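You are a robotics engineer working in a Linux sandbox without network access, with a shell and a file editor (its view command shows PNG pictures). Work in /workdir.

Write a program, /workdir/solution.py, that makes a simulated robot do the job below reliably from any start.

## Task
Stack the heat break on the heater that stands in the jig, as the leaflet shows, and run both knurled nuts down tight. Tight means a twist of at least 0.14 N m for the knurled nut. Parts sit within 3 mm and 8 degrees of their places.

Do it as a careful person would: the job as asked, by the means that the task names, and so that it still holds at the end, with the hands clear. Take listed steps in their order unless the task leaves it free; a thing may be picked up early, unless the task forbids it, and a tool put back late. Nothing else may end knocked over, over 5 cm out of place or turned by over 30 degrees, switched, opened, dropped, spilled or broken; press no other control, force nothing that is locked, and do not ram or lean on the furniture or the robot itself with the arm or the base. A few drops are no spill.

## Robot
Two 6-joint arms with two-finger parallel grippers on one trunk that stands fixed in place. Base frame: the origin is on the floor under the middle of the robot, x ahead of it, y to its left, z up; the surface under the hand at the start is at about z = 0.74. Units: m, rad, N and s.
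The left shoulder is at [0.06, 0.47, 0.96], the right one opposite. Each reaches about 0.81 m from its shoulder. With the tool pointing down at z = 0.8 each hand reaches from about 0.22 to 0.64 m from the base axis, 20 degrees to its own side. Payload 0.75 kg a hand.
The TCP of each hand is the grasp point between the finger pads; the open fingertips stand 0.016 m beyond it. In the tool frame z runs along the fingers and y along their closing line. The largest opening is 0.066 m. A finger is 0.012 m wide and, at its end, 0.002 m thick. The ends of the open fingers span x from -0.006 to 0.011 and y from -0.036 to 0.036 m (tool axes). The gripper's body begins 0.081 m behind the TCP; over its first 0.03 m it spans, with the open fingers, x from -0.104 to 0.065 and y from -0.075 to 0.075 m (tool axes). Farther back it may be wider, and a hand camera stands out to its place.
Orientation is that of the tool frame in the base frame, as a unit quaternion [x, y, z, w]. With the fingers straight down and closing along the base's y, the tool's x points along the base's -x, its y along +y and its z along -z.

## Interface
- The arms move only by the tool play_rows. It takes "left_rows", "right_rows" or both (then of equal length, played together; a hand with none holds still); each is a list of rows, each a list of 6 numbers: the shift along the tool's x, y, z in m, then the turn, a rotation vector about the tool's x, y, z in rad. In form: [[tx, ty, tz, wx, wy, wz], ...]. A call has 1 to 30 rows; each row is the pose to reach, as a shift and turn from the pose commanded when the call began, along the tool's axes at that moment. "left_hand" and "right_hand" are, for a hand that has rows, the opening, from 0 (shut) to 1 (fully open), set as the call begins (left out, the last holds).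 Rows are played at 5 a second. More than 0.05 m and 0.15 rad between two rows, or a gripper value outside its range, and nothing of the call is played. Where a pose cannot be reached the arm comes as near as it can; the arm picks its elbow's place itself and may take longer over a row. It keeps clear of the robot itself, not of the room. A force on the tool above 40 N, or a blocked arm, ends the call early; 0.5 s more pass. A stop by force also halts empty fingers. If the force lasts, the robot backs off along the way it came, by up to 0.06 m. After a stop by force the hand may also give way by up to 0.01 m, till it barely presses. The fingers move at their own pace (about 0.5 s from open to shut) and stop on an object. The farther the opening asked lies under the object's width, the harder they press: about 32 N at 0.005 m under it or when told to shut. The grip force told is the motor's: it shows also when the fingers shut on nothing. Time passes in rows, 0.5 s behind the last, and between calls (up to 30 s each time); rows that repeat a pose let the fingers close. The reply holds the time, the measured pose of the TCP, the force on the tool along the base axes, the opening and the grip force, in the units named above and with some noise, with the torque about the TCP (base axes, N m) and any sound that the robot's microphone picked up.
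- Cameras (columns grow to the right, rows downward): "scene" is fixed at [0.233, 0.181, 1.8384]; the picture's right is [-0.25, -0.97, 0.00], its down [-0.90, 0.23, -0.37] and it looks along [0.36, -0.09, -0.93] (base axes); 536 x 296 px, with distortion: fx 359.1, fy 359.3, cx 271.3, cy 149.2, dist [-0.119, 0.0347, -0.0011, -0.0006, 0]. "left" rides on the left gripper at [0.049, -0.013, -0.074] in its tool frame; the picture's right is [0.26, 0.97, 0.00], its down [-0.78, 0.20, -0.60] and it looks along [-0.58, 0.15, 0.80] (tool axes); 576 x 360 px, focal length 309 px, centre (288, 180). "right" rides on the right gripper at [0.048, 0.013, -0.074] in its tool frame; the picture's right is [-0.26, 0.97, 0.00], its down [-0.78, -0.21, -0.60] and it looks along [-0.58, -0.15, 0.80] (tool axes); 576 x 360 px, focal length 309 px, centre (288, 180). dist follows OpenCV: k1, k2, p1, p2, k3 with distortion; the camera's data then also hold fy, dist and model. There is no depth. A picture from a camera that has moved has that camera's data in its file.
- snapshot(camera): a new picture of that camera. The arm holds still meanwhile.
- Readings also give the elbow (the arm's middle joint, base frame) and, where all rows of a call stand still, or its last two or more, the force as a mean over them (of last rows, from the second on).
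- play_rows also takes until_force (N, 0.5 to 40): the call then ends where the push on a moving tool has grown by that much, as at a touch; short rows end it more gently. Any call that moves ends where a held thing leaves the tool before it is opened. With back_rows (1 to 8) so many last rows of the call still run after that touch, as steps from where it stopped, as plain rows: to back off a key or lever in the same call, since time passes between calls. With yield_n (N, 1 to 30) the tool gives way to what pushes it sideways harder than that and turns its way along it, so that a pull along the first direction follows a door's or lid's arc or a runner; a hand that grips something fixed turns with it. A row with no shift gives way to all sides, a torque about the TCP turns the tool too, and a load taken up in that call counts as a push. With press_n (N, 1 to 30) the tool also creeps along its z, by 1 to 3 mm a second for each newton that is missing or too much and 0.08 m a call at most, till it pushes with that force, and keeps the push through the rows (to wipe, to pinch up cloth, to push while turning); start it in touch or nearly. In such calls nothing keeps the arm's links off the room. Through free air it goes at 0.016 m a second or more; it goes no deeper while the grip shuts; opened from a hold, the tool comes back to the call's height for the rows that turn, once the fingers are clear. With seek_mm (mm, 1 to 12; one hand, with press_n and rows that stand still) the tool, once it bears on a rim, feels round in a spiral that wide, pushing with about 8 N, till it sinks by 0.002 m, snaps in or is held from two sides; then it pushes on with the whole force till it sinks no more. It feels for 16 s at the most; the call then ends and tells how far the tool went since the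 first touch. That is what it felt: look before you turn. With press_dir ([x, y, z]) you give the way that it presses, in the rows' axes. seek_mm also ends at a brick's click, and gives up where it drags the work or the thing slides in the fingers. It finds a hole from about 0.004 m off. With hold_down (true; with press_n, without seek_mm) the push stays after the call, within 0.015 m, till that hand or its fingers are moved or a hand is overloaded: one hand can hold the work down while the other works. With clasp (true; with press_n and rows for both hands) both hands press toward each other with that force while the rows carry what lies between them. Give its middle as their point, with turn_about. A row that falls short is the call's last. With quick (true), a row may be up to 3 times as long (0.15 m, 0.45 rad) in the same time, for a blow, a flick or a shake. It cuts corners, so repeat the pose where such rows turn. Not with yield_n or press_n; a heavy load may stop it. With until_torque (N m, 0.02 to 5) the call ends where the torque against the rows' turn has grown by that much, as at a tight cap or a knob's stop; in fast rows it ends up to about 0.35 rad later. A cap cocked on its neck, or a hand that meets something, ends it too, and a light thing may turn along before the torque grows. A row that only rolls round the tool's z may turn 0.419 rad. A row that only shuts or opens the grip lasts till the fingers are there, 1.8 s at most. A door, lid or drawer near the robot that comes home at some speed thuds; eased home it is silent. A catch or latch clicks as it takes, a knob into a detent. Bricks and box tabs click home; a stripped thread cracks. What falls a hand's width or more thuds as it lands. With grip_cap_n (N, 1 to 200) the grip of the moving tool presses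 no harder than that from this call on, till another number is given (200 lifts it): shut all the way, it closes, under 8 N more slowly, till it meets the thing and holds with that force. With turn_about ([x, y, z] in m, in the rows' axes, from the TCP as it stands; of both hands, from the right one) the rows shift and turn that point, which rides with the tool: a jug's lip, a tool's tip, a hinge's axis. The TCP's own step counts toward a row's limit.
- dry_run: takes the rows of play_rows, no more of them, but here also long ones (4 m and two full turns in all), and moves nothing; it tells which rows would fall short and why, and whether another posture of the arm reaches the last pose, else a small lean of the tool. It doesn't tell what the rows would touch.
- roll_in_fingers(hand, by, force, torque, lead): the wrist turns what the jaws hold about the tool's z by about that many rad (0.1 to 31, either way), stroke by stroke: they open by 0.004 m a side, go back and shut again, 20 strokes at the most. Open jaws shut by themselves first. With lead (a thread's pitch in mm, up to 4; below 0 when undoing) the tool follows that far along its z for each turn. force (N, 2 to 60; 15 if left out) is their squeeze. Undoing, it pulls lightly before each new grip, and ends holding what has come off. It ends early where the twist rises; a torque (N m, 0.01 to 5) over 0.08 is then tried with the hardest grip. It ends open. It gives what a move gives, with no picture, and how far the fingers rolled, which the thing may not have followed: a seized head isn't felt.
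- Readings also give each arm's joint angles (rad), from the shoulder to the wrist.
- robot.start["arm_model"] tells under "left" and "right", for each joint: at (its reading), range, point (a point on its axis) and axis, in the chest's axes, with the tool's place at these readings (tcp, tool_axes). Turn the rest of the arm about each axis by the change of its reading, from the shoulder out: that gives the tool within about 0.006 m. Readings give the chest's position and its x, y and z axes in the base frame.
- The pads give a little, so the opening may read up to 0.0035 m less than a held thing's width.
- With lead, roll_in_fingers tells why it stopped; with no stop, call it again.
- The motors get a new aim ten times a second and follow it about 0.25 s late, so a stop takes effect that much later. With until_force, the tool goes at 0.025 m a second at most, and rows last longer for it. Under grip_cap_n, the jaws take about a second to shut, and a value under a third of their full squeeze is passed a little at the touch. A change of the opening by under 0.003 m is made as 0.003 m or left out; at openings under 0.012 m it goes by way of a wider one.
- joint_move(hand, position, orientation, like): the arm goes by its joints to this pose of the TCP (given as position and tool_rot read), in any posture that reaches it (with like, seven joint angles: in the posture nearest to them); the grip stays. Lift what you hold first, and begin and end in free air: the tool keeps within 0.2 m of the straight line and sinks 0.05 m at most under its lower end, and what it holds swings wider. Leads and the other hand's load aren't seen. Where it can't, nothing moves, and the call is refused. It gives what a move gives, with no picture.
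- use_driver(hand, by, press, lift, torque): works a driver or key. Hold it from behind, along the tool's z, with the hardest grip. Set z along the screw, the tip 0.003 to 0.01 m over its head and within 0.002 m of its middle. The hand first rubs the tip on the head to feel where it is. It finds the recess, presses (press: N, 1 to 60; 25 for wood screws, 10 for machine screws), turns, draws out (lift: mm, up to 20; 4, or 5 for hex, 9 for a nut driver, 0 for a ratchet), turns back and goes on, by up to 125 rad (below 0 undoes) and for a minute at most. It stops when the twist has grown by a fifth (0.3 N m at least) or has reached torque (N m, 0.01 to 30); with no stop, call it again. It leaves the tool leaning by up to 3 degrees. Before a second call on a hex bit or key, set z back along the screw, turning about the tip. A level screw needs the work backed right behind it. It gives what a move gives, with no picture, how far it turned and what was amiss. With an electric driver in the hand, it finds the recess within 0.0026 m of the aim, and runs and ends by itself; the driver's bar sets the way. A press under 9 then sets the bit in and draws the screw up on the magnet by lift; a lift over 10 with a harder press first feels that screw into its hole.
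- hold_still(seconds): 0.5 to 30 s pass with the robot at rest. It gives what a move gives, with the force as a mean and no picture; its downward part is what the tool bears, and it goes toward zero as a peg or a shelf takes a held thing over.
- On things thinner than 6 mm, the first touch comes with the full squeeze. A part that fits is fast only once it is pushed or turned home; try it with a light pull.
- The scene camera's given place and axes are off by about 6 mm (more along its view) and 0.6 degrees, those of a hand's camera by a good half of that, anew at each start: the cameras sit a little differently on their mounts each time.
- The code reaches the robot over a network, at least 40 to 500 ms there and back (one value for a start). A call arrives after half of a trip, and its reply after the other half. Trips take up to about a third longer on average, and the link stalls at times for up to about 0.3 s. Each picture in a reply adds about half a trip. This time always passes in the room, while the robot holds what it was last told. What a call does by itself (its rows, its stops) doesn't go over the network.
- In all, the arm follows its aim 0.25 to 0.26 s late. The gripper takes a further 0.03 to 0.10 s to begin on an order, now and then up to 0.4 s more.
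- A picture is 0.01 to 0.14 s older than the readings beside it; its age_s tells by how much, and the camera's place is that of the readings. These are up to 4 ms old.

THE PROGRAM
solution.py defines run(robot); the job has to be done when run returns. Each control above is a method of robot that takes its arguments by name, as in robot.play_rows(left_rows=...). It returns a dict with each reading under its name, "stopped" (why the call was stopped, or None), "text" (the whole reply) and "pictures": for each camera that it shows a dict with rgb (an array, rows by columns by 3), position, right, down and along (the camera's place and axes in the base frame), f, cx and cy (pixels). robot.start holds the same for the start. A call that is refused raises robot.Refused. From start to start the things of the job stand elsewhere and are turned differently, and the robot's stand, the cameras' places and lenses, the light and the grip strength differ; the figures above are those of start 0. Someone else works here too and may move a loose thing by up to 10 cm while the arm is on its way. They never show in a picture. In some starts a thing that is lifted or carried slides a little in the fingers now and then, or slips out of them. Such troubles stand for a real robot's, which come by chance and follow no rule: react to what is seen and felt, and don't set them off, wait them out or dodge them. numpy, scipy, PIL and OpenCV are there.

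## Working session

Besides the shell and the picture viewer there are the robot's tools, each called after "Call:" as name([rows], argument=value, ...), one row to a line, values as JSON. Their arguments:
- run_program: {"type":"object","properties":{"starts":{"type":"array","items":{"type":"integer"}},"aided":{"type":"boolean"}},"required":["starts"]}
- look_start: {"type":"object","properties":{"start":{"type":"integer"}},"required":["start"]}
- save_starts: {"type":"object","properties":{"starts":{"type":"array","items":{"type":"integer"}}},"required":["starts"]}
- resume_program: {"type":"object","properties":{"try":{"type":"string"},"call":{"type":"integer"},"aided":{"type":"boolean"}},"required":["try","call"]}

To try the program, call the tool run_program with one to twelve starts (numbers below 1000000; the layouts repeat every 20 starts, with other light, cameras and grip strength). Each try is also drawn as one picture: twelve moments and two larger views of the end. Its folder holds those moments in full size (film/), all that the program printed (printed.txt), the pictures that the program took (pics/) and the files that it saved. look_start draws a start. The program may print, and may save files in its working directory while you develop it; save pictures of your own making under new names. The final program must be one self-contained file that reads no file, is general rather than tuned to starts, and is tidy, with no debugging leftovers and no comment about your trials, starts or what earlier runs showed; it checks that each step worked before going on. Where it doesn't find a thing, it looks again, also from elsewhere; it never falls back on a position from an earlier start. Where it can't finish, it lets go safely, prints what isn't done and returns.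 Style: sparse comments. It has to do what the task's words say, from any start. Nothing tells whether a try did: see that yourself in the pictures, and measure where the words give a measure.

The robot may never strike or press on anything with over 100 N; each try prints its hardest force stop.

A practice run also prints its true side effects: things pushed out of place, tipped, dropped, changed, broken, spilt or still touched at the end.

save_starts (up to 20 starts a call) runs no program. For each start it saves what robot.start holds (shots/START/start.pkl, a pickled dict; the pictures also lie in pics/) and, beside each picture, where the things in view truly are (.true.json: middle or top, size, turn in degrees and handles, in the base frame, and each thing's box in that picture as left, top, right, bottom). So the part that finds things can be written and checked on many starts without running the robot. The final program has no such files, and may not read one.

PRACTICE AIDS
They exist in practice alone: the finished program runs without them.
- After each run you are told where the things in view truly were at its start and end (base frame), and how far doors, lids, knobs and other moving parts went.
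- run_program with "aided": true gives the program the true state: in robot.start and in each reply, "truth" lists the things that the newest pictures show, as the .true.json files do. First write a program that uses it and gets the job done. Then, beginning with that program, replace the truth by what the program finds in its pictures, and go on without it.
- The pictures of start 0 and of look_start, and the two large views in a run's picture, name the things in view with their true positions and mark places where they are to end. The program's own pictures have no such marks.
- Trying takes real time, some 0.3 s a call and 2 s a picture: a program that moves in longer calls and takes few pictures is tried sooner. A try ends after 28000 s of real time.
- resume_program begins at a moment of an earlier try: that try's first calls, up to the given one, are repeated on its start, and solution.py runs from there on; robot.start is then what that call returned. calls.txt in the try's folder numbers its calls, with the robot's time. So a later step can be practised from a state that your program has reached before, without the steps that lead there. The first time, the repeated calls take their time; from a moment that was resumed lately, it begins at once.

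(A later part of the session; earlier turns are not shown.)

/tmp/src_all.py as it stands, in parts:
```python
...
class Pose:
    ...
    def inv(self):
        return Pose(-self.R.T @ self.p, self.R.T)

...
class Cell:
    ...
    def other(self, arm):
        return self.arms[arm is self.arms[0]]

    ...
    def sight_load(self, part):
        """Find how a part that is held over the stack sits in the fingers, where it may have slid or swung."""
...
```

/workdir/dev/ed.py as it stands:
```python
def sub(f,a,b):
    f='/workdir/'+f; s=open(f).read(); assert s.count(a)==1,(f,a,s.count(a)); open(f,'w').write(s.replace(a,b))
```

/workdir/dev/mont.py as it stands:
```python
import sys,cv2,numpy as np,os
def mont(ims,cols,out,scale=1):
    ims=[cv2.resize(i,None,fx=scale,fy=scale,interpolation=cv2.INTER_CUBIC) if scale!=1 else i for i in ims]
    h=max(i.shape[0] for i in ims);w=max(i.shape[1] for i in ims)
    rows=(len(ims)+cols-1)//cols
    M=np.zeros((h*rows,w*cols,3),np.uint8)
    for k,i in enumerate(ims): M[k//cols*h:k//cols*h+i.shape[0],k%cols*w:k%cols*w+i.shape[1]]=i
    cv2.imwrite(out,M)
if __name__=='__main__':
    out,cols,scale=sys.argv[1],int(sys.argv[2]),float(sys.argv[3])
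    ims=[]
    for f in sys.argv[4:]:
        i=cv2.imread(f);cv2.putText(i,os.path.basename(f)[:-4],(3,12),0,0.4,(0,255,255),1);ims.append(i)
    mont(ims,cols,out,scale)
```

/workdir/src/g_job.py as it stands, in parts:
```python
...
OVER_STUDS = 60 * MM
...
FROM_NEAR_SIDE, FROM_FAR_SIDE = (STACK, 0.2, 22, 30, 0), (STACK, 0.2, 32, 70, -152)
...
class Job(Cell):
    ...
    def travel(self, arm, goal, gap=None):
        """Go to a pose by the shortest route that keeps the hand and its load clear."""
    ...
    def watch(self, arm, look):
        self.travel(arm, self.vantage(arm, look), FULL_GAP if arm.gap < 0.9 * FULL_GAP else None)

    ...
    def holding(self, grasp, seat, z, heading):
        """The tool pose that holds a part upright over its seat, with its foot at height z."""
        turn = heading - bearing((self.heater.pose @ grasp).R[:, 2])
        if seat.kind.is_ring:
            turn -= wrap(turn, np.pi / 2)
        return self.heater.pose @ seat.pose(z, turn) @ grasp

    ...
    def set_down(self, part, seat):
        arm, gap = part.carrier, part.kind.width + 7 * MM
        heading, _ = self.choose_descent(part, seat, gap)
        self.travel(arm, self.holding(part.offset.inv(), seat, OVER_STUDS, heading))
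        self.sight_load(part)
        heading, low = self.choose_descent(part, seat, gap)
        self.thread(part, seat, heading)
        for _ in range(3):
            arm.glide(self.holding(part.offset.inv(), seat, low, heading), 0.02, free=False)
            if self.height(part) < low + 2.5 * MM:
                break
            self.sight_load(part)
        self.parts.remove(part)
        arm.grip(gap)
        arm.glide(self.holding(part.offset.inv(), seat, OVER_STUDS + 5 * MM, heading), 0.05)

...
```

```bash
cd /workdir && cat src/f_cell.py; cat dev/e14.py; cat dev/mk.py
```

```text
# ---------------------------------------------------------------- what is where

class Part(Body):
    """A part of the kit, riding on the board, the heater or a hand."""

    def __init__(self, kind, pose, carrier):
        super().__init__(kind.solids, pose)
        self.kind = kind
        self.ride(carrier)

    def ride(self, carrier):
        self.carrier, self.offset = carrier, carrier.pose.inv() @ self.pose

    @property
    def middle(self):
        return self.pose(UP * self.kind.height / 2)

    @property
    def floor(self):
        return BOARD_TOP if self.cloud()[:, 2].min() > BOARD_TOP - 5 * MM else TABLE_TOP


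class Cell:
    def __init__(self, robot):
        self.robot = robot
        self.arms = [Arm(robot, side, self.read) for side in ("left", "right")]
        self.board, self.heater = Body(BOARD, Pose()), Body(HEATER, Pose())
        self.parts, self.greys = [], {}

    def read(self, reply):
        for arm in self.arms:
            arm.read(reply)
        self.update()
        for part in self.parts:
            if part.carrier in self.arms and part.carrier.gap < 0.65 * part.kind.width:
                self.parts.remove(part)
                raise Trouble(f"the {part.kind.name} slipped out of the fingers")

    def update(self):
        for part in self.parts:
            part.pose = part.carrier.pose @ part.offset

    def on(self, carrier):
        return [part for part in self.parts if part.carrier is carrier]

    def other(self, arm):
        return self.arms[arm is self.arms[0]]

    def obstacles(self, but=None):
        bodies = [self.board, self.heater] + self.on(self.board) + self.on(self.heater)
        return np.vstack([body.cloud() for body in bodies if body is not but])

    def view(self, arm=None, expected=()):
        camera = arm.side if arm else "scene"
        bodies = [self.board, self.heater, *self.parts, *expected] + [b for a in self.arms if a is not arm for b in a.hand()]
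        return View(self.robot.snapshot(camera=camera), camera, arm and arm.camera, bodies, arm.hand()[:2] if arm else ())

    def find_board(self, views):
        self.board.pose = self.heater.pose = Pose()
        attitudes = [upright(UP * BOARD_TOP, yaw) for yaw in np.arange(0, 180, 2) * DEG]
        fits = []
        for pose in Plan(views, (0.55, 0), (0.5, 0.7), 5 * MM).matches(BOARD[:1], attitudes, 3):
            for turn in (0, np.pi):
                board = Body(BOARD, pose @ Pose(R=rot(UP * turn)))
                fit = Fit(views, [board], {board: (board.pose, spread((20, 20, 2), (0.1, 0.1, 3)))})
                fits.append((fit.support(board), *board.pose.p[:2], board.pose.yaw))
        support, x, y, yaw = max(fits, default=np.zeros(4))
        self.board.pose = upright((x, y, BOARD_TOP), yaw)
        self.heater.pose = self.board.pose @ HEATER_IN_JIG
        return support > 0.45

    def sight_camera(self, arm):
        """Take a picture of the kit and learn from it where the arm's camera truly is."""
        view, kit = self.view(arm), [self.board, self.heater]
        reach, rolls = (36, 3) if arm.sightings else (70, 8)
        aim_camera(view, kit, reach, np.arange(-rolls, rolls + 1) * DEG)
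        fit = Fit([view], kit, {view: (view.pose, spread(15, 4))}, 6)
        if fit.support(self.board) > 0.6:
            arm.sightings[view] = arm.q, fit.information
            arm.calibrate()

    def review_sightings(self, arm):
        """Fit each picture again, from where all of them together put its camera."""
        for _ in range(2):
            for view, (q, _) in arm.sightings.items():
                view.pose = arm.tool_at(q) @ arm.lens
                fit = Fit([view], [self.board, self.heater], {view: (view.pose, spread(5, 1))})
                arm.sightings[view] = q, fit.information
            arm.calibrate()
        views, arm.sightings = list(arm.sightings), {}
        return views

    def sight_board(self, views):
        fit = Fit(views, [self.board], {self.board: (self.board.pose, spread((10, 10, 0), (0, 0, 2)))}, 6)
        self.heater.pose = self.board.pose @ HEATER_IN_JIG
        self.update()
        return fit.support(self.board) > 0.55

    def sight_stack(self, arms, expected=()):
        """Take pictures of the stack and place the heater as the first arm sees it."""
        views = [self.view(arm, expected) for arm in arms]
        priors = {view: (view.pose, spread(0.6, 0.12)) for view in views[1:]}
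        priors[self.heater] = self.board.pose @ HEATER_IN_JIG, spread((2, 2, 0.7), (0.25, 0.25, 1))
        aim_body(views[0], self.heater, 8 * MM)
        for view in views[1:]:
            aim_camera(view, [self.heater], 12)
        if Fit(views, [self.heater], priors).support(self.heater) < 0.45:
            raise Trouble("the heater is not where it was")
        self.update()
        return views

    def sight_part(self, arm, part, reach):
        """Check that a part still lies where it was seen, and place it as this arm sees it."""
        view, expected = self.view(arm), part.pose
        aim_body(view, part, reach)
        if Fit([view], [part], {part: (expected, spread(0.7, (0, 0, 3)))}, 4).support(part) < 0.55:
            self.parts.remove(part)
            raise Trouble(f"the {part.kind.name} is not where it was")
        part.ride(part.carrier)

    def sight_load(self, part):
        """Find how a part that is held over the stack sits in the fingers, where it may have slid or swung."""
        arm, expected, fits = part.carrier, part.pose, []
        views = self.sight_stack([arm, self.other(arm)])
        pinch = arm.tool @ Pose(PINCH)
        for swing in (None, 0, 5, -5, 10, -10, 16, -16, 24, -24):
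            if swing is not None:
                part.pose = pinch @ Pose(R=rot([0, swing * DEG, 0])) @ pinch.inv() @ expected
                for view, reach in zip(views[::-1] * 2, (7, 7, 3, 3)):
                    aim_body(view, part, reach * MM)
            fit = Fit(views, [part], {part: (part.pose, spread(2, 4))}, 4)
            fits.append((fit.support(part) + 0.03 * (swing is None), part.pose))
            if fits[-1][0] > 0.85:
                break
        support, part.pose = max(fits, key=lambda fit: fit[0])
        if support < 0.55:
            raise Trouble(f"the {part.kind.name} is not seen in the fingers")
        # Small parts show their lean too poorly to be trusted over the way they were taken.
        if not part.kind.is_ring and (expected.inv() @ part.pose).lean < 5 * DEG:
            Fit(views, [part], {part: (Pose(part.pose.p, expected.R), spread(1, 0.2))})
        part.ride(arm)

    def find_on_pin(self, seat, arms):
        part, fits = Part(seat.kind, self.heater.pose @ seat.pose(seat.z), self.heater), []
        views = self.sight_stack(arms, [part])
        for z in np.arange(seat.z, seat.top + 1.5 * MM, 2 * MM):
            part.pose, lean = self.heater.pose @ seat.pose(z), 6 if fits else 1
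            fit = Fit(views, [part], {part: (part.pose, spread((0.4, 0.4, 1), (lean, lean, 1)))})
            fits.append((fit.support(part) * (self.colour(part.kind, part.pose, views) in (part.kind.colour, None)), part.pose))
            if fits[0][0] > 0.75:
                break
        support, part.pose = max(fits, key=lambda fit: fit[0])
        part.ride(self.heater)
        return part if support > 0.62 else None

    def colour(self, kind, pose, views):
        face = kind.upper_face(pose)
        found = [view.colours(face, [Body(kind.solids, pose)]) / self.greys[view.camera]
                 for view in views if unit(view.pose.p - face[0])[2] > 0.2]
        if sum(map(len, found)) < 5:
            return None
        # Glare only ever brightens, so the darker samples tell the colour.
        r, g, b = np.percentile(np.vstack(found), 20, axis=0) + 0.01
        tint = np.array([(r + g + b) / 3, (r - g) / (r + g), (g - b) / (g + b)])
        return min(COLOURS, key=lambda name: np.linalg.norm((tint - COLOURS[name]) * [0.3, 1, 1]))

    def candidates(self, kind, plan):
        on_board = np.all(np.abs(self.board.pose.inv()(plan.grid)[..., :2]) < BOARD[0].corners[-1, :2], axis=-1)
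        on_stand = np.zeros_like(on_board)
        for at in kind.stands:
            on_stand |= np.linalg.norm((plan.grid - self.board.pose(np.r_[at, 0] * MM))[..., :2], axis=-1) < 5 * MM
        for floor, allowed in ((BOARD_TOP + STAND_HEIGHT * MM, on_stand), (BOARD_TOP, on_board & ~on_stand),
                               (TABLE_TOP, ~on_board)):
            for poses in kind.ways_to_rest() if allowed.any() else ():
                yield from plan.matches(kind.solids, [pose + UP * floor for pose in poses], 8, allowed)

    def take_stock(self, wanted, views):
        """Find the loose parts: the best matches that do not overlap, as many of each kind as are wanted."""
        for view in views:
            view.bodies = [body for body in view.bodies if body not in self.on(self.board)]
        plan, found = Plan(views, self.board.pose.p - (0.04, 0, 0), (0.29, 0.44), MM), []
        for kind in dict.fromkeys(wanted):
            for pose in self.candidates(kind, plan):
                near = sorted(views, key=lambda v: -v.scale(pose.p) * v.sees(kind.upper_face(pose)).mean())[:4]
                if self.colour(kind, pose, near) == kind.colour:
                    part = Part(kind, pose, self.board)
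                    fit = Fit(near, [part], {part: (pose, spread((2, 2, 0.15), (0.2, 0.2, 8)))})
                    found.append((fit.support(part), part))
                if sum(part.kind is kind and support > 0.8 for support, part in found) == wanted.count(kind):
                    break
        self.parts, missing = [part for part in self.parts if part.carrier is not self.board], list(wanted)
        for support, part in sorted(found, key=lambda match: -match[0]):
            free = all(flat(part.middle - other.middle) > 0.8 * (part.kind.radius + other.kind.radius)
                       for other in self.on(self.board))
            if support > 0.68 and free and part.kind in missing:
                missing.remove(part.kind)
                part.ride(self.board)
                self.parts.append(part)

def drop(job, seat, rng):
    part = job.nearest(seat.kind); job.fetch(part, seat); arm = part.carrier
    heading, _ = job.choose_descent(part, seat, part.kind.width + 7 * MM)
    q = arm.joints_for(job.holding(part.offset.inv(), seat, OVER_STUDS, heading)); share = rng.uniform(.05, .55)
    job.travel(arm, arm.tool_at(arm.q + (q - arm.q) * share))
    job.parts.remove(part); arm.grip(FULL_GAP)
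    say('dropped', part.kind.name, job.board.pose.inv()(part.pose.p) / MM)
_grip = Arm.grip
def grip_(s, gap, *a):
    _grip(s, gap, *a)
    if gap == 0 and s.lowest(s.tool) < BOARD_TOP + 2.5 * MM: say('   after grip low', (s.lowest(s.tool) - BOARD_TOP) / MM); s.robot.snapshot(camera=s.side)
Arm.grip = grip_
ATTEMPTS = 5
def main(robot):
    key = KEYS.index(round(robot.start['left_position'][0] + robot.start['right_position'][0], 4)); rng = np.random.default_rng(key)
    job = Job(robot); job.look_around(False)
    todo = [[Seat(BROWN_RING, None, 0), Seat(STEEL_RING, None, 2), Seat(BLACK_RING, None, 4), Seat(COLLAR, None, 6)], LEAFLET[:4],
            [Seat(SPACER, p, 0) for p in PINS[:4]], [Seat(WASHER, p, 0) for p in LONG_STUDS] + LEAFLET[-2:]][key % 4]
    rest = list(LEAFLET)
    for s in todo: rest.remove(next(x for x in rest if x.kind is s.kind))
    LEAFLET.extend(todo); job.seats = todo + rest
    for seat in todo:
        try: drop(job, seat, rng)
        except Trouble as t: say('drop trouble', t)
        job.withdraw(); job.look_around(False)
        try: job.persist(job.fill, seat)
        except Trouble as t: print('FAILED', t); job.withdraw(); job.look_around(False)
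        job.seats.pop(0)
KEYS = [0.5769, 0.6874, 0.6855, 0.6002, 0.5987, 0.6676, 0.5703, 0.6948, 0.6996, 0.5472, 0.6736, 0.5655, 0.6492, 0.654, 0.6956, 0.5927, 0.6517, 0.6868, 0.5944, 0.6557]
import sys,glob,pickle,base64
# usage: mk.py (experiment.py | 'python text') [RUNFOLDER CALL];  mk.py final
s=''.join(open(f).read() for f in sorted(glob.glob('/workdir/src/[a-y]_*.py')))
if sys.argv[1]!='final':
    s+=open('/workdir/dev/hook.py').read()+(open(sys.argv[1]).read() if sys.argv[1].endswith('.py') else sys.argv[1]+'\n')
if len(sys.argv)>2:
    c=pickle.load(open(glob.glob(f'/workdir/runs/{sys.argv[2]}/dbg.pkl')[0],'rb'))['check'][int(sys.argv[3])]
    s+='\nSTATE=(%s,%r)\n'%(sys.argv[3],base64.b64encode(c))
open('/workdir/solution.py','w').write(s)
compile(s,'s','exec')
```

```bash
cd /workdir && cat dev/hook.py; cat dev/lib.py; cat dev/ov.py; cat dev/stat.py
```

```text
# ---- dev hooks
import pickle, time, traceback, io, base64, zlib
np.set_printoptions(precision=2, suppress=True, linewidth=200)
OUT, LOG, CALLS, CHECK, PICS, FITS, TRUTH, T0 = [], {}, [0], {}, {}, [], {}, time.time()
def say(*a):
    if a[-1:] == ('none',) if isinstance(a[-1], str) else False: return
    OUT.append(' '.join(' '.join(str(x).split()) if isinstance(x, np.ndarray) else '%.2f' % x if isinstance(x, float) else str(x) for x in a))
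_print = print
class Counted:
    def __init__(s, robot): s._r = robot; s.start = robot.start; s.Refused = robot.Refused; s.truth = None; s.t = 0
    def __getattr__(s, n):
        f = getattr(s._r, n)
        def g(**k):
            CALLS[0] += 1
            try: r = f(**k)
            except s.Refused as e: say('  !refused', CALLS[0], n, e); raise
            if r.get('truth'): s.truth = TRUTH[CALLS[0]] = r['truth']
            if n == 'snapshot':
                p = dict(r['pictures'][k['camera']], camera=k['camera']); p['rgb'] = cv2.imencode('.png', np.asarray(p['rgb'], np.uint8))[1]; PICS[CALLS[0]] = p
            else:
                s.t = r['time_s']
                extra = [l for l in r.get('text', '').split('\n') if l and not l.startswith(('left_', 'right_', 'time_s', 'chest'))]
                if r.get('stopped') or any(w in l for l in extra for w in ('sound', 'heard', 'short', 'reach', 'itself')): say('  !call', CALLS[0], n, r.get('stopped'), '|'.join(extra)[:400])
            return r
        return g
class Pk(pickle.Pickler):
    def persistent_id(s, o):
        if isinstance(o, Counted): return 'robot'
        if isinstance(o, type) and globals().get(o.__name__) is o and o.__module__ == __name__: return o.__name__
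        if isinstance(o, Kind): return next(k for k, v in globals().items() if v is o and k.isupper())
        if isinstance(o, Seat) and o in LEAFLET[:14]: return 'LEAFLET[%d]' % LEAFLET.index(o)
        if o is BOARD: return 'BOARD'
def checkpoint(obj, tag=None):
    b = io.BytesIO(); Pk(b).dump(obj); CHECK[(CALLS[0], tag) if tag else CALLS[0]] = zlib.compress(b.getvalue())
def unpack(blob, robot):
    class U(pickle.Unpickler):
        def persistent_load(s, k): return robot if k == 'robot' else eval(k)
    return U(io.BytesIO(zlib.decompress(blob))).load()
def restore(robot):
    if 'STATE' not in globals(): return None
    CALLS[0] = STATE[0]
    return unpack(base64.b64decode(STATE[1]), robot)
_fit = Fit.__init__
def fit_init(s, views, bodies, *a):
    _fit(s, views, bodies, *a); FITS.append('/'.join('%.2f' % s.support(bodies[0], v) for v in views[:2]))
Fit.__init__ = fit_init
_view = Cell.view
VIEWS = []
def view_(s, *a):
    v = _view(s, *a); v.call = CALLS[0]; VIEWS.append(v); del VIEWS[:-2]; return v
Cell.view = view_
def tell(c, part):
    t = c.robot.truth
    if not t or part is None: return ''
    x = [x for x in t if part.kind.name.split()[0] in x['name'] and part.kind.name.split()[-1] in x['name']]
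    if not x: return 'T none'
    m = c.heater.pose.inv()(part.middle); H = [h for h in t if 'heater' in h['name']]
    H = upright(np.array(H[0]['centre']) + [0, 0, .0522], (H[0]['yaw'] + 90) * DEG) if H else Pose([.554, -.008, .9022])
    x = min(x, key=lambda x: np.linalg.norm(H.inv()(x['centre']) - m))
    return 'T %s y%s t%s' % (' '.join('%.1f' % v for v in (H.inv()(x['centre']) - m) / MM), x.get('yaw'), x.get('tilt'))
def rel(c, part):
    P = c.heater.pose.inv() @ part.pose
    return np.r_[P.p / MM, P.lean / DEG, wrap(P.yaw, np.pi / 2) / DEG * part.kind.is_ring].round(1)
def spy(cls, name, after, keep=False):
    f = getattr(cls, name)
    def g(s, *a, **k):
        n = CALLS[0]; k0 = len(FITS); before = [x.pose for x in a if isinstance(x, Part)]; r = None
        if keep: checkpoint((s, a), name)
        try:
            r = f(s, *a, **k); return r
        finally:
            part = r if isinstance(r, Part) else next((x for x in a if isinstance(x, Part)), None)
            try:
                d = part.pose - before[0] if before else np.zeros(6)
                say(' ', n, name, *FITS[k0:][:8] * keep, *after(s, a, r, part, np.r_[d[:3] / MM, d[3:] / DEG].round(1)))
                for v in VIEWS * keep:
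                    if v.call > n: LOG[v.call] = dict(tag=name, uv=[v.project(b.pose(v.outline(b)[0])).astype(np.float32) for b in (s.heater, part) if b])
            except Exception as e: say('  spy', name, repr(e))
    setattr(cls, name, g)
spy(Cell, 'sight_part', lambda c, a, r, p, d: ('d', d, tell(c, p)), True)
spy(Cell, 'sight_load', lambda c, a, r, p, d: ('d', d, 'at', rel(c, p), tell(c, p)), True)
spy(Cell, 'find_on_pin', lambda c, a, r, p, d: (p and rel(c, p), tell(c, p)), True)
spy(Job, 'sight_nut', lambda c, a, r, p, d: (rel(c, p)[2], tell(c, p)), True)
spy(Cell, 'take_stock', lambda c, a, r, p, d: ('found', len(c.on(c.board)), 'of', len(a[0]), [(p.kind.name.split()[0], *(c.board.pose.inv()(p.middle) / MM).round().astype(int).tolist(), round(p.pose.lean / DEG)) for p in c.on(c.board)] if CALLS[0] > 70 else ''))
spy(Job, 'calibrate', lambda c, a, r, p, d: (len(a[0].sightings), FITS[-8:]))
spy(Job, 'choose_grasp', lambda c, a, r, p, d: ('none',) if not r else (r[0].side, 'tilt', 180 - r[2].lean / DEG, 'head', bearing((p.pose @ r[1] @ r[2]).R[:, 2]) / DEG))
spy(Job, 'pick', lambda c, a, r, p, d: ('gap', a[1].gap / MM))
spy(Job, 'choose_parking', lambda c, a, r, p, d: (c.board.pose.inv()(r(PINCH)) / MM, 'tilt', 180 - r.lean / DEG, 'lean', (r @ p.offset).lean / DEG))
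spy(Job, 'choose_descent', lambda c, a, r, p, d: (r[0] / DEG, r[1] / MM))
spy(Job, 'set_down', lambda c, a, r, p, d: ('released at', rel(c, p)))
_read = Arm.read
def read_(s, r): _read(s, r); s.reply = {k: v for k, v in r.items() if k.startswith(s.side)}
Arm.read = read_
_follow = Arm.follow
FT = []
def follow_(s, *a, **k):
    _follow(s, *a, **k); FT.append((np.array(s.reply[s.side + '_ft_force']), np.array(s.reply[s.side + '_torque']), s.gap / MM, s.reply[s.side + '_grip_force']))
Arm.follow = follow_
spy(Job, 'stroke', lambda c, a, r, p, d: (round(a[2] / DEG), a[3], *FT[-2], 'tw', *[round(f[1][2] * 100) for f in FT[-1 - a[4]:-1]]))
_persist = Job.persist
def persist_(s, step, subject):
    def logged(x):
        checkpoint(s); say('STEP', CALLS[0], step.__name__, 14 - len(s.seats), x.kind.name, 't', s.robot.t, 'real', int(time.time() - T0))
        if step.__name__ == 'tighten' and globals().get('NO_NUTS'): raise SystemExit
        return step(x)
    return _persist(s, logged, subject)
Job.persist = persist_
def finish():
    pickle.dump(dict(log=LOG, check=CHECK, pics=PICS, truth=TRUTH), open('dbg.pkl', 'wb'))
    open('out.txt', 'w').write('\n'.join(OUT) + '\n')
_run = run
def main(robot):
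    job = restore(robot)
    if job: Job.__init__ = lambda s, r: None; Job.__new__ = lambda cls, r: job
    _run(robot)
def run(robot):
    globals()['print'] = lambda *a: (say('PRINT', CALLS[0], *a), _print(*a))
    r = Counted(robot)
    try: main(r)
    except SystemExit: pass
    except Exception: say(traceback.format_exc())
    say('END', CALLS[0], 't', r.t, 'real', int(time.time() - T0)); finish()
import glob,sys,json
sys.path.insert(0,'/workdir/dev')
SRC=''.join(open(f).read() for f in sorted(glob.glob('/workdir/src/[a-y]_*.py')))+open('/workdir/dev/hook.py').read()
open('/tmp/src_all.py','w').write(SRC)
exec(compile(SRC,'/tmp/src_all.py','exec'))
from mont import mont
def draw(v, bodies, sc=2, tag='', crop=None):
    im=cv2.resize(v.rgb[:,:,::-1].astype(np.uint8),None,fx=sc,fy=sc,interpolation=cv2.INTER_CUBIC)
    for k,b in enumerate(bodies):
        for u in (v.project(b.pose(v.outline(b)[0]))+.5)*sc-.5: cv2.circle(im,(int(round(u[0])),int(round(u[1]))),0 if sc<2.5 else 1,(0,255,255) if k==len(bodies)-1 else (255,0,255),-1)
    if crop:
        c=v.project(bodies[-1].pose.p)*sc; w=int(crop*sc)
        x=int(np.clip(c[0]-w/2,0,im.shape[1]-w));y=int(np.clip(c[1]-w/2,0,im.shape[0]-w));im=im[y:y+w,x:x+w]
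    im=im[::-1,::-1].copy()
    cv2.putText(im,str(tag),(3,12),0,0.45,(0,255,255),1)
    return im
def dbg(run): return pickle.load(open(f'/workdir/runs/{run}/dbg.pkl','rb'))
class Fake:
    Refused=KeyError; start=None
    def __init__(s,D): s.D=D
    def snapshot(s,camera):
        p=dict(s.D['pics'][CALLS[0]]); p['rgb']=cv2.imdecode(p['rgb'],1); return dict(pictures={camera:p},truth=s.D['truth'].get(CALLS[0]))
def at_call(D,key):
    CALLS[0]=key[0] if isinstance(key,tuple) else key
    return unpack(D['check'][key],Counted(Fake(D)))
LAY=[(SLEEVE,-70,225,0),(SLEEVE,-15,225,0),(BROWN_RING,75,130,12),(SPACER,-70,170,0),(SPACER,-70,120,0),(SPACER,-15,170,0),(SPACER,-15,120,0),(STEEL_RING,75,220,12),(BLACK_RING,75,-130,12),(COLLAR,75,-220,0),(WASHER,-70,-120,12),(WASHER,-15,-120,12),(NUT,-70,-185,0),(NUT,-15,-185,0)]
def old_view(job,D,call):
    """rebuild the View of a recorded picture with the job's present calibration"""
    p=D['pics'][call]; CALLS[0]=call-1
    best=None
    for arm in job.arms:
        P=View(dict(pictures={'x':dict(p,rgb=np.zeros((4,4,3)))}),'x').pose@arm.mount.inv()
        e=arm.errors; arm.errors=0*e; R=JOINT_RANGE.copy(); JOINT_RANGE[0]-=.12; JOINT_RANGE[1]+=.12; q=arm.joints_for(P); JOINT_RANGE[:]=R; arm.errors=e
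        if arm.side==p.get('camera','left' if p['position'][1]>0 else 'right') and q is not None: best=arm,q
    arm,q=best; o=job.other(arm); q0,qo=arm.q,o.q; arm.q=q; o.q=o.joints_for(o.home); arm.gap=o.gap=FULL_GAP
    v=job.view(arm); arm.q,o.q=q0,qo; return v
import pickle,glob,cv2,numpy as np,sys
sys.path.insert(0,'/workdir/dev')
from mont import mont
# usage: ov.py RUNFOLDER cols scale "[call numbers]" [cropw croph] ; crop is centred on last body's outline; pictures are turned upright
D=pickle.load(open(f'/workdir/runs/{sys.argv[1]}/dbg.pkl','rb'))
cols=int(sys.argv[2]);sc=float(sys.argv[3]);ims=[]
for i in eval(sys.argv[4]):
    if i not in D['pics']: continue
    d=D['log'].get(i,dict(tag='',uv=[]));im=cv2.imdecode(D['pics'][i]['rgb'],1)[:,:,::-1];im=(255*(im/255.)**.75).astype(np.uint8)
    im=cv2.resize(im,None,fx=sc,fy=sc,interpolation=cv2.INTER_CUBIC)
    for k,uv in enumerate(d['uv']):
        for u in (uv+.5)*sc-.5: cv2.circle(im,(int(round(u[0])),int(round(u[1]))),0 if sc<2.5 else 1,(0,255,255) if k==len(d['uv'])-1 else (255,0,255),-1)
    if len(sys.argv)>5:
        w,h=int(int(sys.argv[5])*sc),int(int(sys.argv[6])*sc)
        c=d['uv'][-1].mean(0)*sc if len(d['uv']) and len(d['uv'][-1]) else np.array([288,100])*sc
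        x=int(np.clip(c[0]-w/2,0,im.shape[1]-w));y=int(np.clip(c[1]-h/2,0,im.shape[0]-h));im=im[y:y+h,x:x+w]
    im=im[::-1,::-1].copy();cv2.putText(im,f"{i} {d['tag']}",(3,12),0,0.45,(0,255,255),1);ims.append(im)
mont(ims,cols,'/workdir/pics/m.png')
import sys,glob,re,numpy as np
R={}
for f in sorted(glob.glob(f'/workdir/runs/{sys.argv[1]}_start*/out.txt')):
    cur=None
    for l in open(f):
        w=l.split()
        if l.startswith('STEP'): cur=R.setdefault((int(w[3]),w[4]),dict(load=[],n=[],pin=[],part=[],gap=[],H=[])); cur['n'].append(0)
        elif len(w)>3 and w[1]=='sight_load' and '/' in w[3]:
            fits=[[float(y) for y in x.split('/')] for x in w[2:] if '/' in x]; cur['H'].append(fits[0]); cur['load'].append(fits[1]); cur['n'][-1]+=1
        elif len(w)>3 and w[1]=='find_on_pin' and '[' in l: cur['pin'].append([float(y) for y in w[3].split('/')]+[float(x) for x in l.split('[')[1].split(']')[0].split()][2:4])
        elif len(w)>3 and w[1]=='sight_part' and float(w[2])>.5: cur['part'].append(float(w[2]))
        elif len(w)>3 and w[1]=='pick' and w[3]!='None': cur['gap'].append(float(w[3]))
f=lambda x:'/'.join('%.2f'%v for v in np.atleast_1d(x)).replace('0.','.') 
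for k,r in sorted(R.items()):
    if r['load'] and r['pin']: print(*k,'looks %.1f max %d'%(np.mean([n for n in r['n'] if n]),max(r['n'])),'H',f(np.min(r['H'],0)),'load',f(np.min(r['load'],0)),f(np.median(r['load'],0)),'pin',f(np.min(r['pin'],0)[:2]),'z %.1f-%.1f lean %.1f'%(np.min(r['pin'],0)[2],*np.max(r['pin'],0)[2:]),'part',min(r['part']),'gap',min(r['gap']),max(r['gap']))
```

```bash
cd /workdir && cat src/b_solids.py src/d_vision.py
```

```text
# ---------------------------------------------------------------- solids and their edges

def circle(centre, radius, z, spacing, squareness=0.0):
    n = int(np.clip(2 * np.pi * radius / spacing, 8, 120))
    a = (np.arange(n) + 0.5) * 2 * np.pi / n

    def at(a):
        r = radius - squareness * np.sin(2 * a) ** 2
        return np.c_[centre[0] + r * np.cos(a), centre[1] + r * np.sin(a), np.full(n, z)]
    return at(a), unit(at(a + 1e-3) - at(a - 1e-3))


def segment(a, b, spacing):
    n = int(np.clip(np.linalg.norm(b - a) / spacing, 1, 60))
    return a + np.outer((np.arange(n) + 0.5) / n, b - a), np.tile(unit(b - a), (n, 1))


class Tube:
    """An upright cylinder (mm), optionally bored, bevelled, tapered or flattened between its four holes."""

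    def __init__(self, r, z0, z1, bore=0.0, at=(0, 0), taper=(0, 0), squareness=0.0, holes=0.0, bevel=0.0, drawn=True):
        self.drawn = drawn
        self.r, self.z0, self.z1, self.bore = r * MM, z0 * MM, z1 * MM, bore * MM
        self.at, self.taper = np.array(at) * MM, np.array(taper) * MM
        self.squareness, self.holes, self.bevel = squareness * MM, holes * MM, bevel * MM

    def moved(self, shift):
        tube = copy(self)
        tube.at, tube.z0, tube.z1 = self.at + shift[:2], self.z0 + shift[2], self.z1 + shift[2]
        return tube

    def cloud(self):
        heights = np.linspace(self.z0, self.z1, 2 + int((self.z1 - self.z0) / (5 * MM)))
        return np.vstack([circle(self.at, self.r, z, 4 * MM)[0] for z in heights])

    def distance(self, points):
        radial = np.linalg.norm(points[:, :2] - self.at, axis=1) - self.r
        return np.max([radial, self.z0 - points[:, 2], points[:, 2] - self.z1], axis=0).min()

    def edges(self, eye, spacing):
        r_top, shoulder = self.r - self.taper[0], self.z1 - self.taper[1]
        away = eye[:2] - self.at
        out = [circle(self.at, r_top - 0.4 * self.bevel, self.z1, spacing, self.squareness),
               circle(self.at, self.r - 0.4 * self.bevel, self.z0 + 0.5 * self.bevel, spacing, self.squareness)]
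        rim = out[0][0]
        rim[:, 2] -= 0.5 * self.bevel * (1 + unit(rim[:, :2] - self.at) @ unit(away))
        if self.bore:
            out += [circle(self.at, self.bore, z, spacing) for z in (self.z0, self.z1)]
        if self.holes:
            face = self.z1 if eye[2] > self.z0 else self.z0
            out += [circle(STUD_CIRCLE * MM * level(k * np.pi / 2), self.holes, face, spacing / 2) for k in range(4)]
        if flat(away) > 1.05 * self.r and self.z1 - self.z0 > 4 * MM:
            axis = np.r_[self.at, 0]
            for side in (-1, 1):
                e = level(bearing(away) + side * np.arccos(self.r / flat(away)))
                knee = axis + self.r * e + shoulder * UP
                out.append(segment(axis + self.r * e + self.z0 * UP, knee, spacing))
                if self.taper[1]:
                    out.append(segment(knee, axis + r_top * e + self.z1 * UP, spacing))
        return out

    def hides(self, points, eye):
        skin = 0.12 * MM + self.bevel / 2
        o, d = points[:, :2] - self.at, eye - points
        dz = np.where(np.abs(d[:, 2]) < 1e-9, 1e-9, d[:, 2])
        ta, tb = (self.z0 + skin - points[:, 2]) / dz, (self.z1 - self.taper[1] * 0.7 - skin - points[:, 2]) / dz
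        a = np.maximum((d[:, :2] ** 2).sum(1), 1e-12)
        mid = -(o * d[:, :2]).sum(1) / a
        miss = (o ** 2).sum(1) - a * mid ** 2

        def half_chord(r):
            return np.sqrt(np.maximum(r * r - miss, 0) / a)
        outer = half_chord(self.r - self.squareness / 2 - skin)
        lo = np.maximum(np.maximum(np.minimum(ta, tb), mid - outer), 0)
        hi = np.minimum(np.minimum(np.maximum(ta, tb), mid + outer), 1)
        inner = half_chord(self.bore + skin if self.bore else 0.0)
        return (hi > lo) & ((lo < mid - inner) | (hi > mid + inner))


class Hull:
    """A convex solid (mm) that only hides things."""

    def __init__(self, corners):
        self.corners = np.array(corners, float) * MM
        self.planes = np.unique(ConvexHull(self.corners).equations.round(8), axis=0)

    def cloud(self):
        return self.corners

    def distance(self, points):
        return (points @ self.planes[:, :3].T + self.planes[:, 3]).max(1).min()

    def hides(self, points, eye):
        height = points @ self.planes[:, :3].T + self.planes[:, 3] + 0.12 * MM
        climb = (eye - points) @ self.planes[:, :3].T
        climb[np.abs(climb) < 1e-12] = 1e-12
        t = -height / climb
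        return np.where(climb > 0, t, 1).min(1, initial=1) > np.where(climb < 0, t, 0).max(1, initial=0)


class Box(Hull):
    def __init__(self, xs, ys, zs, drawn=True):
        super().__init__([(x, y, z) for x in xs for y in ys for z in zs])
        self.drawn = drawn

    def cloud(self):
        spans = [np.linspace(a, b, 2 + int((b - a) / (12 * MM))) for a, b in zip(self.corners[0], self.corners[-1])]
        return np.stack(np.meshgrid(*spans), -1).reshape(-1, 3)

    def edges(self, eye, spacing):
        c = self.corners
        return [segment(c[i], c[i | bit], 2 * spacing) for i in range(8) for bit in (1, 2, 4) if not i & bit]


class Body:
    def __init__(self, solids, pose):
        self.solids, self.pose = solids, pose

    def cloud(self):
        return self.pose(np.vstack([solid.cloud() for solid in self.solids]))

    def distance(self, points):
        points = self.pose.inv()(points)
        return min(solid.distance(points) for solid in self.solids)

    def edges(self, eye, spacing):
        local = self.pose.inv()(eye)
        found = [e for solid in self.solids if solid.drawn for e in solid.edges(local, spacing)]
        return np.vstack([e[0] for e in found]), np.vstack([e[1] for e in found])

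    def hides(self, points, eye):
        back = self.pose.inv()
        points, eye = back(points), back(eye)
        return np.any([solid.hides(points, eye) for solid in self.solids], axis=0)


# ---------------------------------------------------------------- pictures

def spread(mm, degrees=0.0):
    return np.r_[np.broadcast_to(mm, 3) * MM, np.broadcast_to(degrees, 3) * DEG]


class View:
    """A picture, the pose of its camera and the bodies that may hide one another in it."""

    def __init__(self, reply, camera, pose=None, bodies=(), fingers=()):
        picture, self.camera = reply["pictures"][camera], camera
        self.rgb = np.asarray(picture["rgb"], np.float32)
        r, g, b = cv2.split(self.rgb)
        self.tones = cv2.merge([0.3 * r + 0.55 * g + 0.15 * b, 0.9 * (r - g), 0.9 * ((r + g) / 2 - b)])
        self.f, self.centre = picture["f"], np.array([picture["cx"], picture["cy"]]) - 0.5
        self.radial = np.asarray(picture.get("dist", (0, 0)))[:2]
        self.size = np.array(self.rgb.shape[1::-1])
        axes = np.array([picture["right"], picture["down"], picture["along"]]).T
        self.pose = pose or Pose(picture["position"], rot(rotvec(axes)))
        self.bodies = list(bodies)
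        self.fingers = [Body(finger.solids, self.pose.inv() @ finger.pose) for finger in fingers]

    def project(self, points):
        c = self.pose.inv()(points)
        xy = np.clip(c[..., :2] / np.maximum(c[..., 2:], 1e-6), -3, 3)
        if self.radial.any():
            r2 = (xy ** 2).sum(-1, keepdims=True)
            xy = xy * (1 + self.radial[0] * r2 + self.radial[1] * r2 ** 2)
        return self.f * xy + self.centre

    def inside(self, uv):
        return np.all((uv > 3) & (uv < self.size - 4), axis=-1)

    def sees(self, points, also=()):
        seen = self.inside(self.project(points))
        for finger in self.fingers:
            seen &= ~finger.hides(self.pose.inv()(points), np.zeros(3))
        for body in {*self.bodies, *also}:
            if seen.any():
                seen[seen] = ~body.hides(points[seen], self.pose.p)
        return seen

    def scale(self, point):
        return self.f / np.linalg.norm(self.pose.p - point)

    def colours(self, points, also=()):
        return sample(self.rgb, self.project(points)[None])[0][self.sees(points, also)]

    def outline(self, body):
        points, tangents = body.edges(self.pose.p, 2.5 / self.scale(body.pose.p))
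        seen = self.sees(body.pose(points), [body])
        return points[seen], tangents[seen]

    def trace(self, pose, points, tangents):
        uv = self.project(pose(points))
        along = unit(self.project(pose(points + 1e-5 * tangents)) - uv)
        return uv, along[:, ::-1] * [1, -1]

    def crossings(self, uv, normal, reach):
        """Offsets and strengths of the edges that cross each normal."""
        s = np.arange(-reach - 1.25, reach + 1.3, 0.5)
        along = normal[:, None, ::-1] * [1, -1]
        line = uv[:, None] + s[:, None] * normal[:, None]
        profile = np.mean([sample(self.tones, line + k * along) for k in (-1.2, 0, 1.2)], axis=0)
        step = np.linalg.norm(profile[:, 3:] - profile[:, :-3], axis=2)
        a, b, c = step[:, :-2], step[:, 1:-1], step[:, 2:]
        peak = (b > a) & (b >= c) & (b > 4)
        offset = s[1:-4] + 0.75 + 0.25 * (c - a) / np.maximum(2 * b - a - c, 1e-6) * peak
        rival = np.maximum(cv2.dilate(b, np.ones((1, 11))), 1e-6)
        return offset, peak * b / (b + 15) * np.minimum(1, 1.5 * b / rival) ** 2


def sample(image, uv):
    uv = uv.astype(np.float32)
    return cv2.remap(image, uv[..., 0], uv[..., 1], cv2.INTER_LINEAR, borderMode=cv2.BORDER_REPLICATE)


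def grain(tones, blur):
    """The direction of the edge at each pixel as a doubled angle, fading where there is no contrast."""
    smooth = cv2.GaussianBlur(tones, (0, 0), blur)
    gx, gy = cv2.Sobel(smooth, -1, 1, 0) / 8, cv2.Sobel(smooth, -1, 0, 1) / 8
    xx, xy, yy = (gx * gx).sum(2), (gx * gy).sum(2), (gy * gy).sum(2)
    power = xx + yy
    power = 0.6 * power + 0.4 * cv2.dilate(power, np.ones((5, 5))) + 6 / blur ** 2
    return cv2.merge([(xx - yy) / power, 2 * xy / power])


def doubled(normal):
    return np.stack([normal[..., 0] ** 2 - normal[..., 1] ** 2, 2 * normal[..., 0] * normal[..., 1]], -1)


def best_shift(view, bodies, reach, rolls=(0.0,)):
    """The shift and roll in the picture that lay the bodies' outlines best on its edges."""
    traces = [view.trace(body.pose, *view.outline(body)) for body in bodies]
    uv, normal = (np.vstack(t) for t in zip(*traces))
    if not len(uv):
        return np.zeros(2), 0.0
    step = 1 if reach < 20 else 2
    field = cv2.copyMakeBorder(grain(view.tones, step)[1:-1, 1:-1], 1, 1, 1, 1, cv2.BORDER_CONSTANT)
    span = np.arange(-int(reach), int(reach) + 1, step)
    shifts = np.stack(np.meshgrid(span, span), -1).reshape(-1, 1, 2)
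    every = 1 + len(uv) // 500
    uv, wanted = uv[::every] - view.centre, doubled(normal[::every])
    scores = np.array([(sample(field, uv @ rot(UP * roll)[:2, :2].T + view.centre + shifts) * wanted).sum(2).mean(1)
                       for roll in rolls]) - 0.04 * (shifts ** 2).sum((1, 2)) / reach ** 2
    i, k = np.unravel_index(scores.argmax(), scores.shape)
    return shifts[k, 0], rolls[i]


def aim_camera(view, bodies, reach, rolls=(0.0,)):
    (du, dv), roll = best_shift(view, bodies, reach, rolls)
    view.pose = view.pose @ Pose(R=rot([dv / view.f, -du / view.f, -roll]))


def aim_body(view, body, reach):
    scale = view.scale(body.pose.p)
    shift, _ = best_shift(view, [body], reach * scale)
    body.pose = body.pose + view.pose.R[:, :2] @ shift / scale


class Fit:
    """Moves cameras and bodies, each held to a prior (pose, spread), till the outlines lie on the pictures' edges."""

    def __init__(self, views, bodies, priors, coarsest=2.5):
        self.priors = priors
        self.columns = {item: slice(6 * i, 6 * i + 6) for i, item in enumerate(priors)}
        self.stiffness = np.diag(1 / np.maximum(np.concatenate([s for _, s in priors.values()]), 1e-6) ** 2)
        self.matches = {}
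        for width in [w for w in (6, 4, 2.5, 1.5, 1, 0.7) if w <= coarsest]:
            pairs = []
            for view in views:
                for body in bodies:
                    points, tangents = view.outline(body)
                    self.matches[view, body] = np.zeros(0)
                    if len(points):
                        uv, normal = view.trace(body.pose, points, tangents)
                        pairs.append((view, body, points, uv, normal, *view.crossings(uv, normal, 2.5 * width + 2)))
            for _ in range(3):
                self.step(pairs, width)

    def step(self, pairs, width):
        self.information = np.zeros_like(self.stiffness)
        pull = self.stiffness @ np.concatenate([pose - item.pose for item, (pose, _) in self.priors.items()])
        for view, body, points, uv, normal, offsets, strengths in pairs:
            world = body.pose(points)
            misses = offsets - ((view.project(world) - uv) * normal).sum(1, keepdims=True)
            weights = strengths * np.exp(-0.5 * (misses / width) ** 2)
            chosen = np.arange(len(points)), weights.argmax(1)
            self.matches[view, body] = weights[chosen]
            c = view.pose.inv()(world)
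            slope = (view.f / c[:, 2:] * np.c_[normal, -(normal * c[:, :2]).sum(1) / c[:, 2]]) @ view.pose.R.T
            J = np.zeros((len(points), len(pull)))
            for item, sign in ((body, 1), (view, -1)):
                if item in self.columns:
                    J[:, self.columns[item]] = sign * np.c_[slope, np.cross(world - item.pose.p, slope)]
            weighted = J.T * weights[chosen] / (0.4 + 0.4 * width) ** 2
            self.information += weighted @ J
            pull += weighted @ misses[chosen]
        change = np.linalg.solve(self.information + self.stiffness, pull)
        for item, columns in self.columns.items():
            item.pose = item.pose + change[columns]

    def support(self, body, view=None):
        """The share of the body's visible outline that lies on an edge."""
        found = np.concatenate([[]] + [m for (v, b), m in self.matches.items() if b is body and view in (v, None)])
        return float((found > 0.2).sum() / max(len(found), 12))


class Plan:
    """Lays pictures out on level planes, as seen from straight above, to search them for a body's outline."""

    def __init__(self, views, middle, reach, cell):
        self.views, self.cell, self.fields = views, cell, {}
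        xs, ys = (m + np.arange(-r, r, cell) for m, r in zip(middle[:2], reach))
        self.grid = np.stack([*np.meshgrid(xs, ys), np.zeros((len(ys), len(xs)))], -1)

    def field(self, z):
        z = round(z / (2 * self.cell)) * 2 * self.cell
        if z not in self.fields:
            size = self.grid.shape[1::-1]
            coarse = cv2.resize(self.grid, None, fx=0.2, fy=0.2) + UP * z
            total, count = 0.0, 0.7
            for view in self.views:
                seen = view.sees(coarse.reshape(-1, 3)).reshape(coarse.shape[:2])
                seen = cv2.resize(seen.astype(np.float32), size)[..., None]
                total = total + seen * grain(sample(view.tones, view.project(self.grid + UP * z)), 1.2)
                count = count + seen
            self.fields[z] = total / count
        return self.fields[z]

    def scores(self, body):
        """How well a body that stands over the origin would match at each point of the grid."""
        eye = body.pose.p + UP * 10
        points, tangents = body.edges(eye, self.cell)
        points, tangents = body.pose(points), tangents @ body.pose.R.T
        seen = ~body.hides(points, eye) & (np.abs(tangents[:, 2]) < 0.8)
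        points, normals = points[seen], unit(tangents[seen, 1::-1] * [1, -1])
        cells = np.rint(points[:, :2] / self.cell).astype(int)
        half = np.abs(cells).max()
        kernel = np.zeros((2 * half + 1, 2 * half + 1, 2), np.float32)
        np.add.at(kernel, (cells[:, 1] + half, cells[:, 0] + half), doubled(normals) / len(points))
        field = self.field(np.percentile(points[:, 2], 70))
        return sum(cv2.filter2D(field[..., i], -1, kernel[..., i], borderType=cv2.BORDER_CONSTANT) for i in range(2))

    def matches(self, solids, attitudes, count, allowed=True):
        scores = np.array([self.scores(Body(solids, attitude)) for attitude in attitudes])
        best = scores.max(0) * allowed
        rows, columns = np.nonzero((best == cv2.dilate(best, np.ones((15, 15)))) & (best > 0.05))
        order = np.argsort(-best[rows, columns])[:count]
        return [attitudes[scores[:, r, c].argmax()] + self.grid[r, c] for r, c in zip(rows[order], columns[order])]
```

```bash
cd /workdir && python3 - <<'E'
import sys; sys.path.insert(0,'dev')
from ed import sub
sub('src/g_job.py','''        self.travel(arm, self.holding(part.offset.inv(), seat, OVER_STUDS, heading))
        self.sight_load(part)
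''','''        self.travel(arm, self.holding(part.offset.inv(), seat, OVER_STUDS, heading))
        self.watch(self.other(arm), FROM_FAR_SIDE)
        self.sight_load(part)
''')
E
grep -n "FROM_FAR_SIDE" src/g_job.py; cat dev/ed.py; cat dev/kinsim.py | head -80; python3 dev/mk.py dev/e14.py
```

```text
16:FROM_NEAR_SIDE, FROM_FAR_SIDE = (STACK, 0.2, 22, 30, 0), (STACK, 0.2, 32, 70, -152)
17:CALIBRATION = (OVERVIEW[:1] + [(STACK, 0.25, 0, 12, 0), (STACK, 0.17, 0, 42, 0), FROM_FAR_SIDE,
153:            self.watch(other, FROM_FAR_SIDE)
273:        self.watch(self.other(arm), FROM_FAR_SIDE)
302:        self.watch(self.other(arm), FROM_FAR_SIDE)
def sub(f,a,b):
    f='/workdir/'+f; s=open(f).read(); assert s.count(a)==1,(f,a,s.count(a)); open(f,'w').write(s.replace(a,b))
# runs the job's logic on an ideal kinematic robot, perception stubbed out
exec(open('/workdir/dev/lib.py').read())
class Kin:
    Refused=KeyError
    def __init__(s,n):
        s.start=pickle.load(open(f'/workdir/shots/{n}/start.pkl','rb')); s.r={k:v for k,v in s.start.items() if k!='pictures'}; s.r['text']=''; s.r['stopped']=None
        s.A={d:Arm(s,d,None) for d in('left','right')}; s.cmd={}; s.width=0
    def go(s,d,P):
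        a=s.A[d]; s.cmd[d]=P; R=JOINT_RANGE.copy(); JOINT_RANGE[0]-=.12; JOINT_RANGE[1]+=.12; q=a.joints_for(P); JOINT_RANGE[:]=R
        s.r[d+'_joint angles']=np.insert(q,2,0); s.r[d+'_position']=P.p; s.r[d+'_tool_rot']=Rotation.from_matrix(P.R).as_quat(); return dict(s.r)
    def joint_move(s,hand,position,orientation,like): return s.go(hand,Pose(position,Rotation.from_quat(orientation).as_matrix()))
    def play_rows(s,**k):
        d='left' if 'left_rows' in k else 'right'; rows=np.array([[0]*6]+k[d+'_rows']); P=[Pose(r[:3],rot(r[3:])) for r in rows]
        hop=np.linalg.norm(np.array([b-a for a,b in zip(P,P[1:])]).reshape(-1,2,3),axis=2).max(0); assert np.all(hop<np.array([.05,.15])*(3 if k.get('quick') else 1)),hop
        if d+'_hand' in k: s.r[d+'_finger_gap']=k[d+'_hand']*FULL_GAP or s.width-MM
        s.r['time_s']+=len(rows)*.2+.6; s.r[d+'_torque']=[0,0,.3*(k.get('grip_cap_n',0)>20)]
        return s.go(d,s.cmd[d]@P[-1])
def stub(lay):
    def look(s,widely):
        s.board.pose=Pose([.544+DX,-.008,.75]); s.heater.pose=s.board.pose@HEATER_IN_JIG
        for a in s.arms: s.travel(a,a.home)
        for a in s.arms: print('looks',[len(list(s.tour(a,L))) for L in (CALIBRATION,SEARCH)])
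        s.parts=[Part(k,s.board.pose@P,s.board) for k,P in lay]; s.greys={1:1,2:2}
    Job.look_around=look
    def sp(s,a,p,r): s.robot._r.width=p.kind.width
    Cell.sight_part=sp; Cell.sight_load=lambda s,p:None
    Cell.find_on_pin=lambda s,seat,arms:Part(seat.kind,s.heater.pose@seat.pose(seat.z),s.heater)
    def sn(s,a,n): n.offset=n.offset+UP*-MM*(n.offset.p[2]>.034); s.update()
    Job.sight_nut=sn
DX=0
if __name__=='__main__':
    DX=float(sys.argv[2])
    stub([(k,Pose(np.array(x)*MM)) for k,*x in LAY])
    spy(Job,'travel',lambda c,a,r,p,d:(a[0].side,CALLS[0]))
    r=Counted(Kin(int(sys.argv[1])))
    try: _run(r)
    finally: print('\n'.join(l for l in OUT if 'stroke' not in l and not ('travel' in l and int(l.split()[-1])-int(l.split()[0])<2) and 'pick' not in l and 'set_down' not in l))
```

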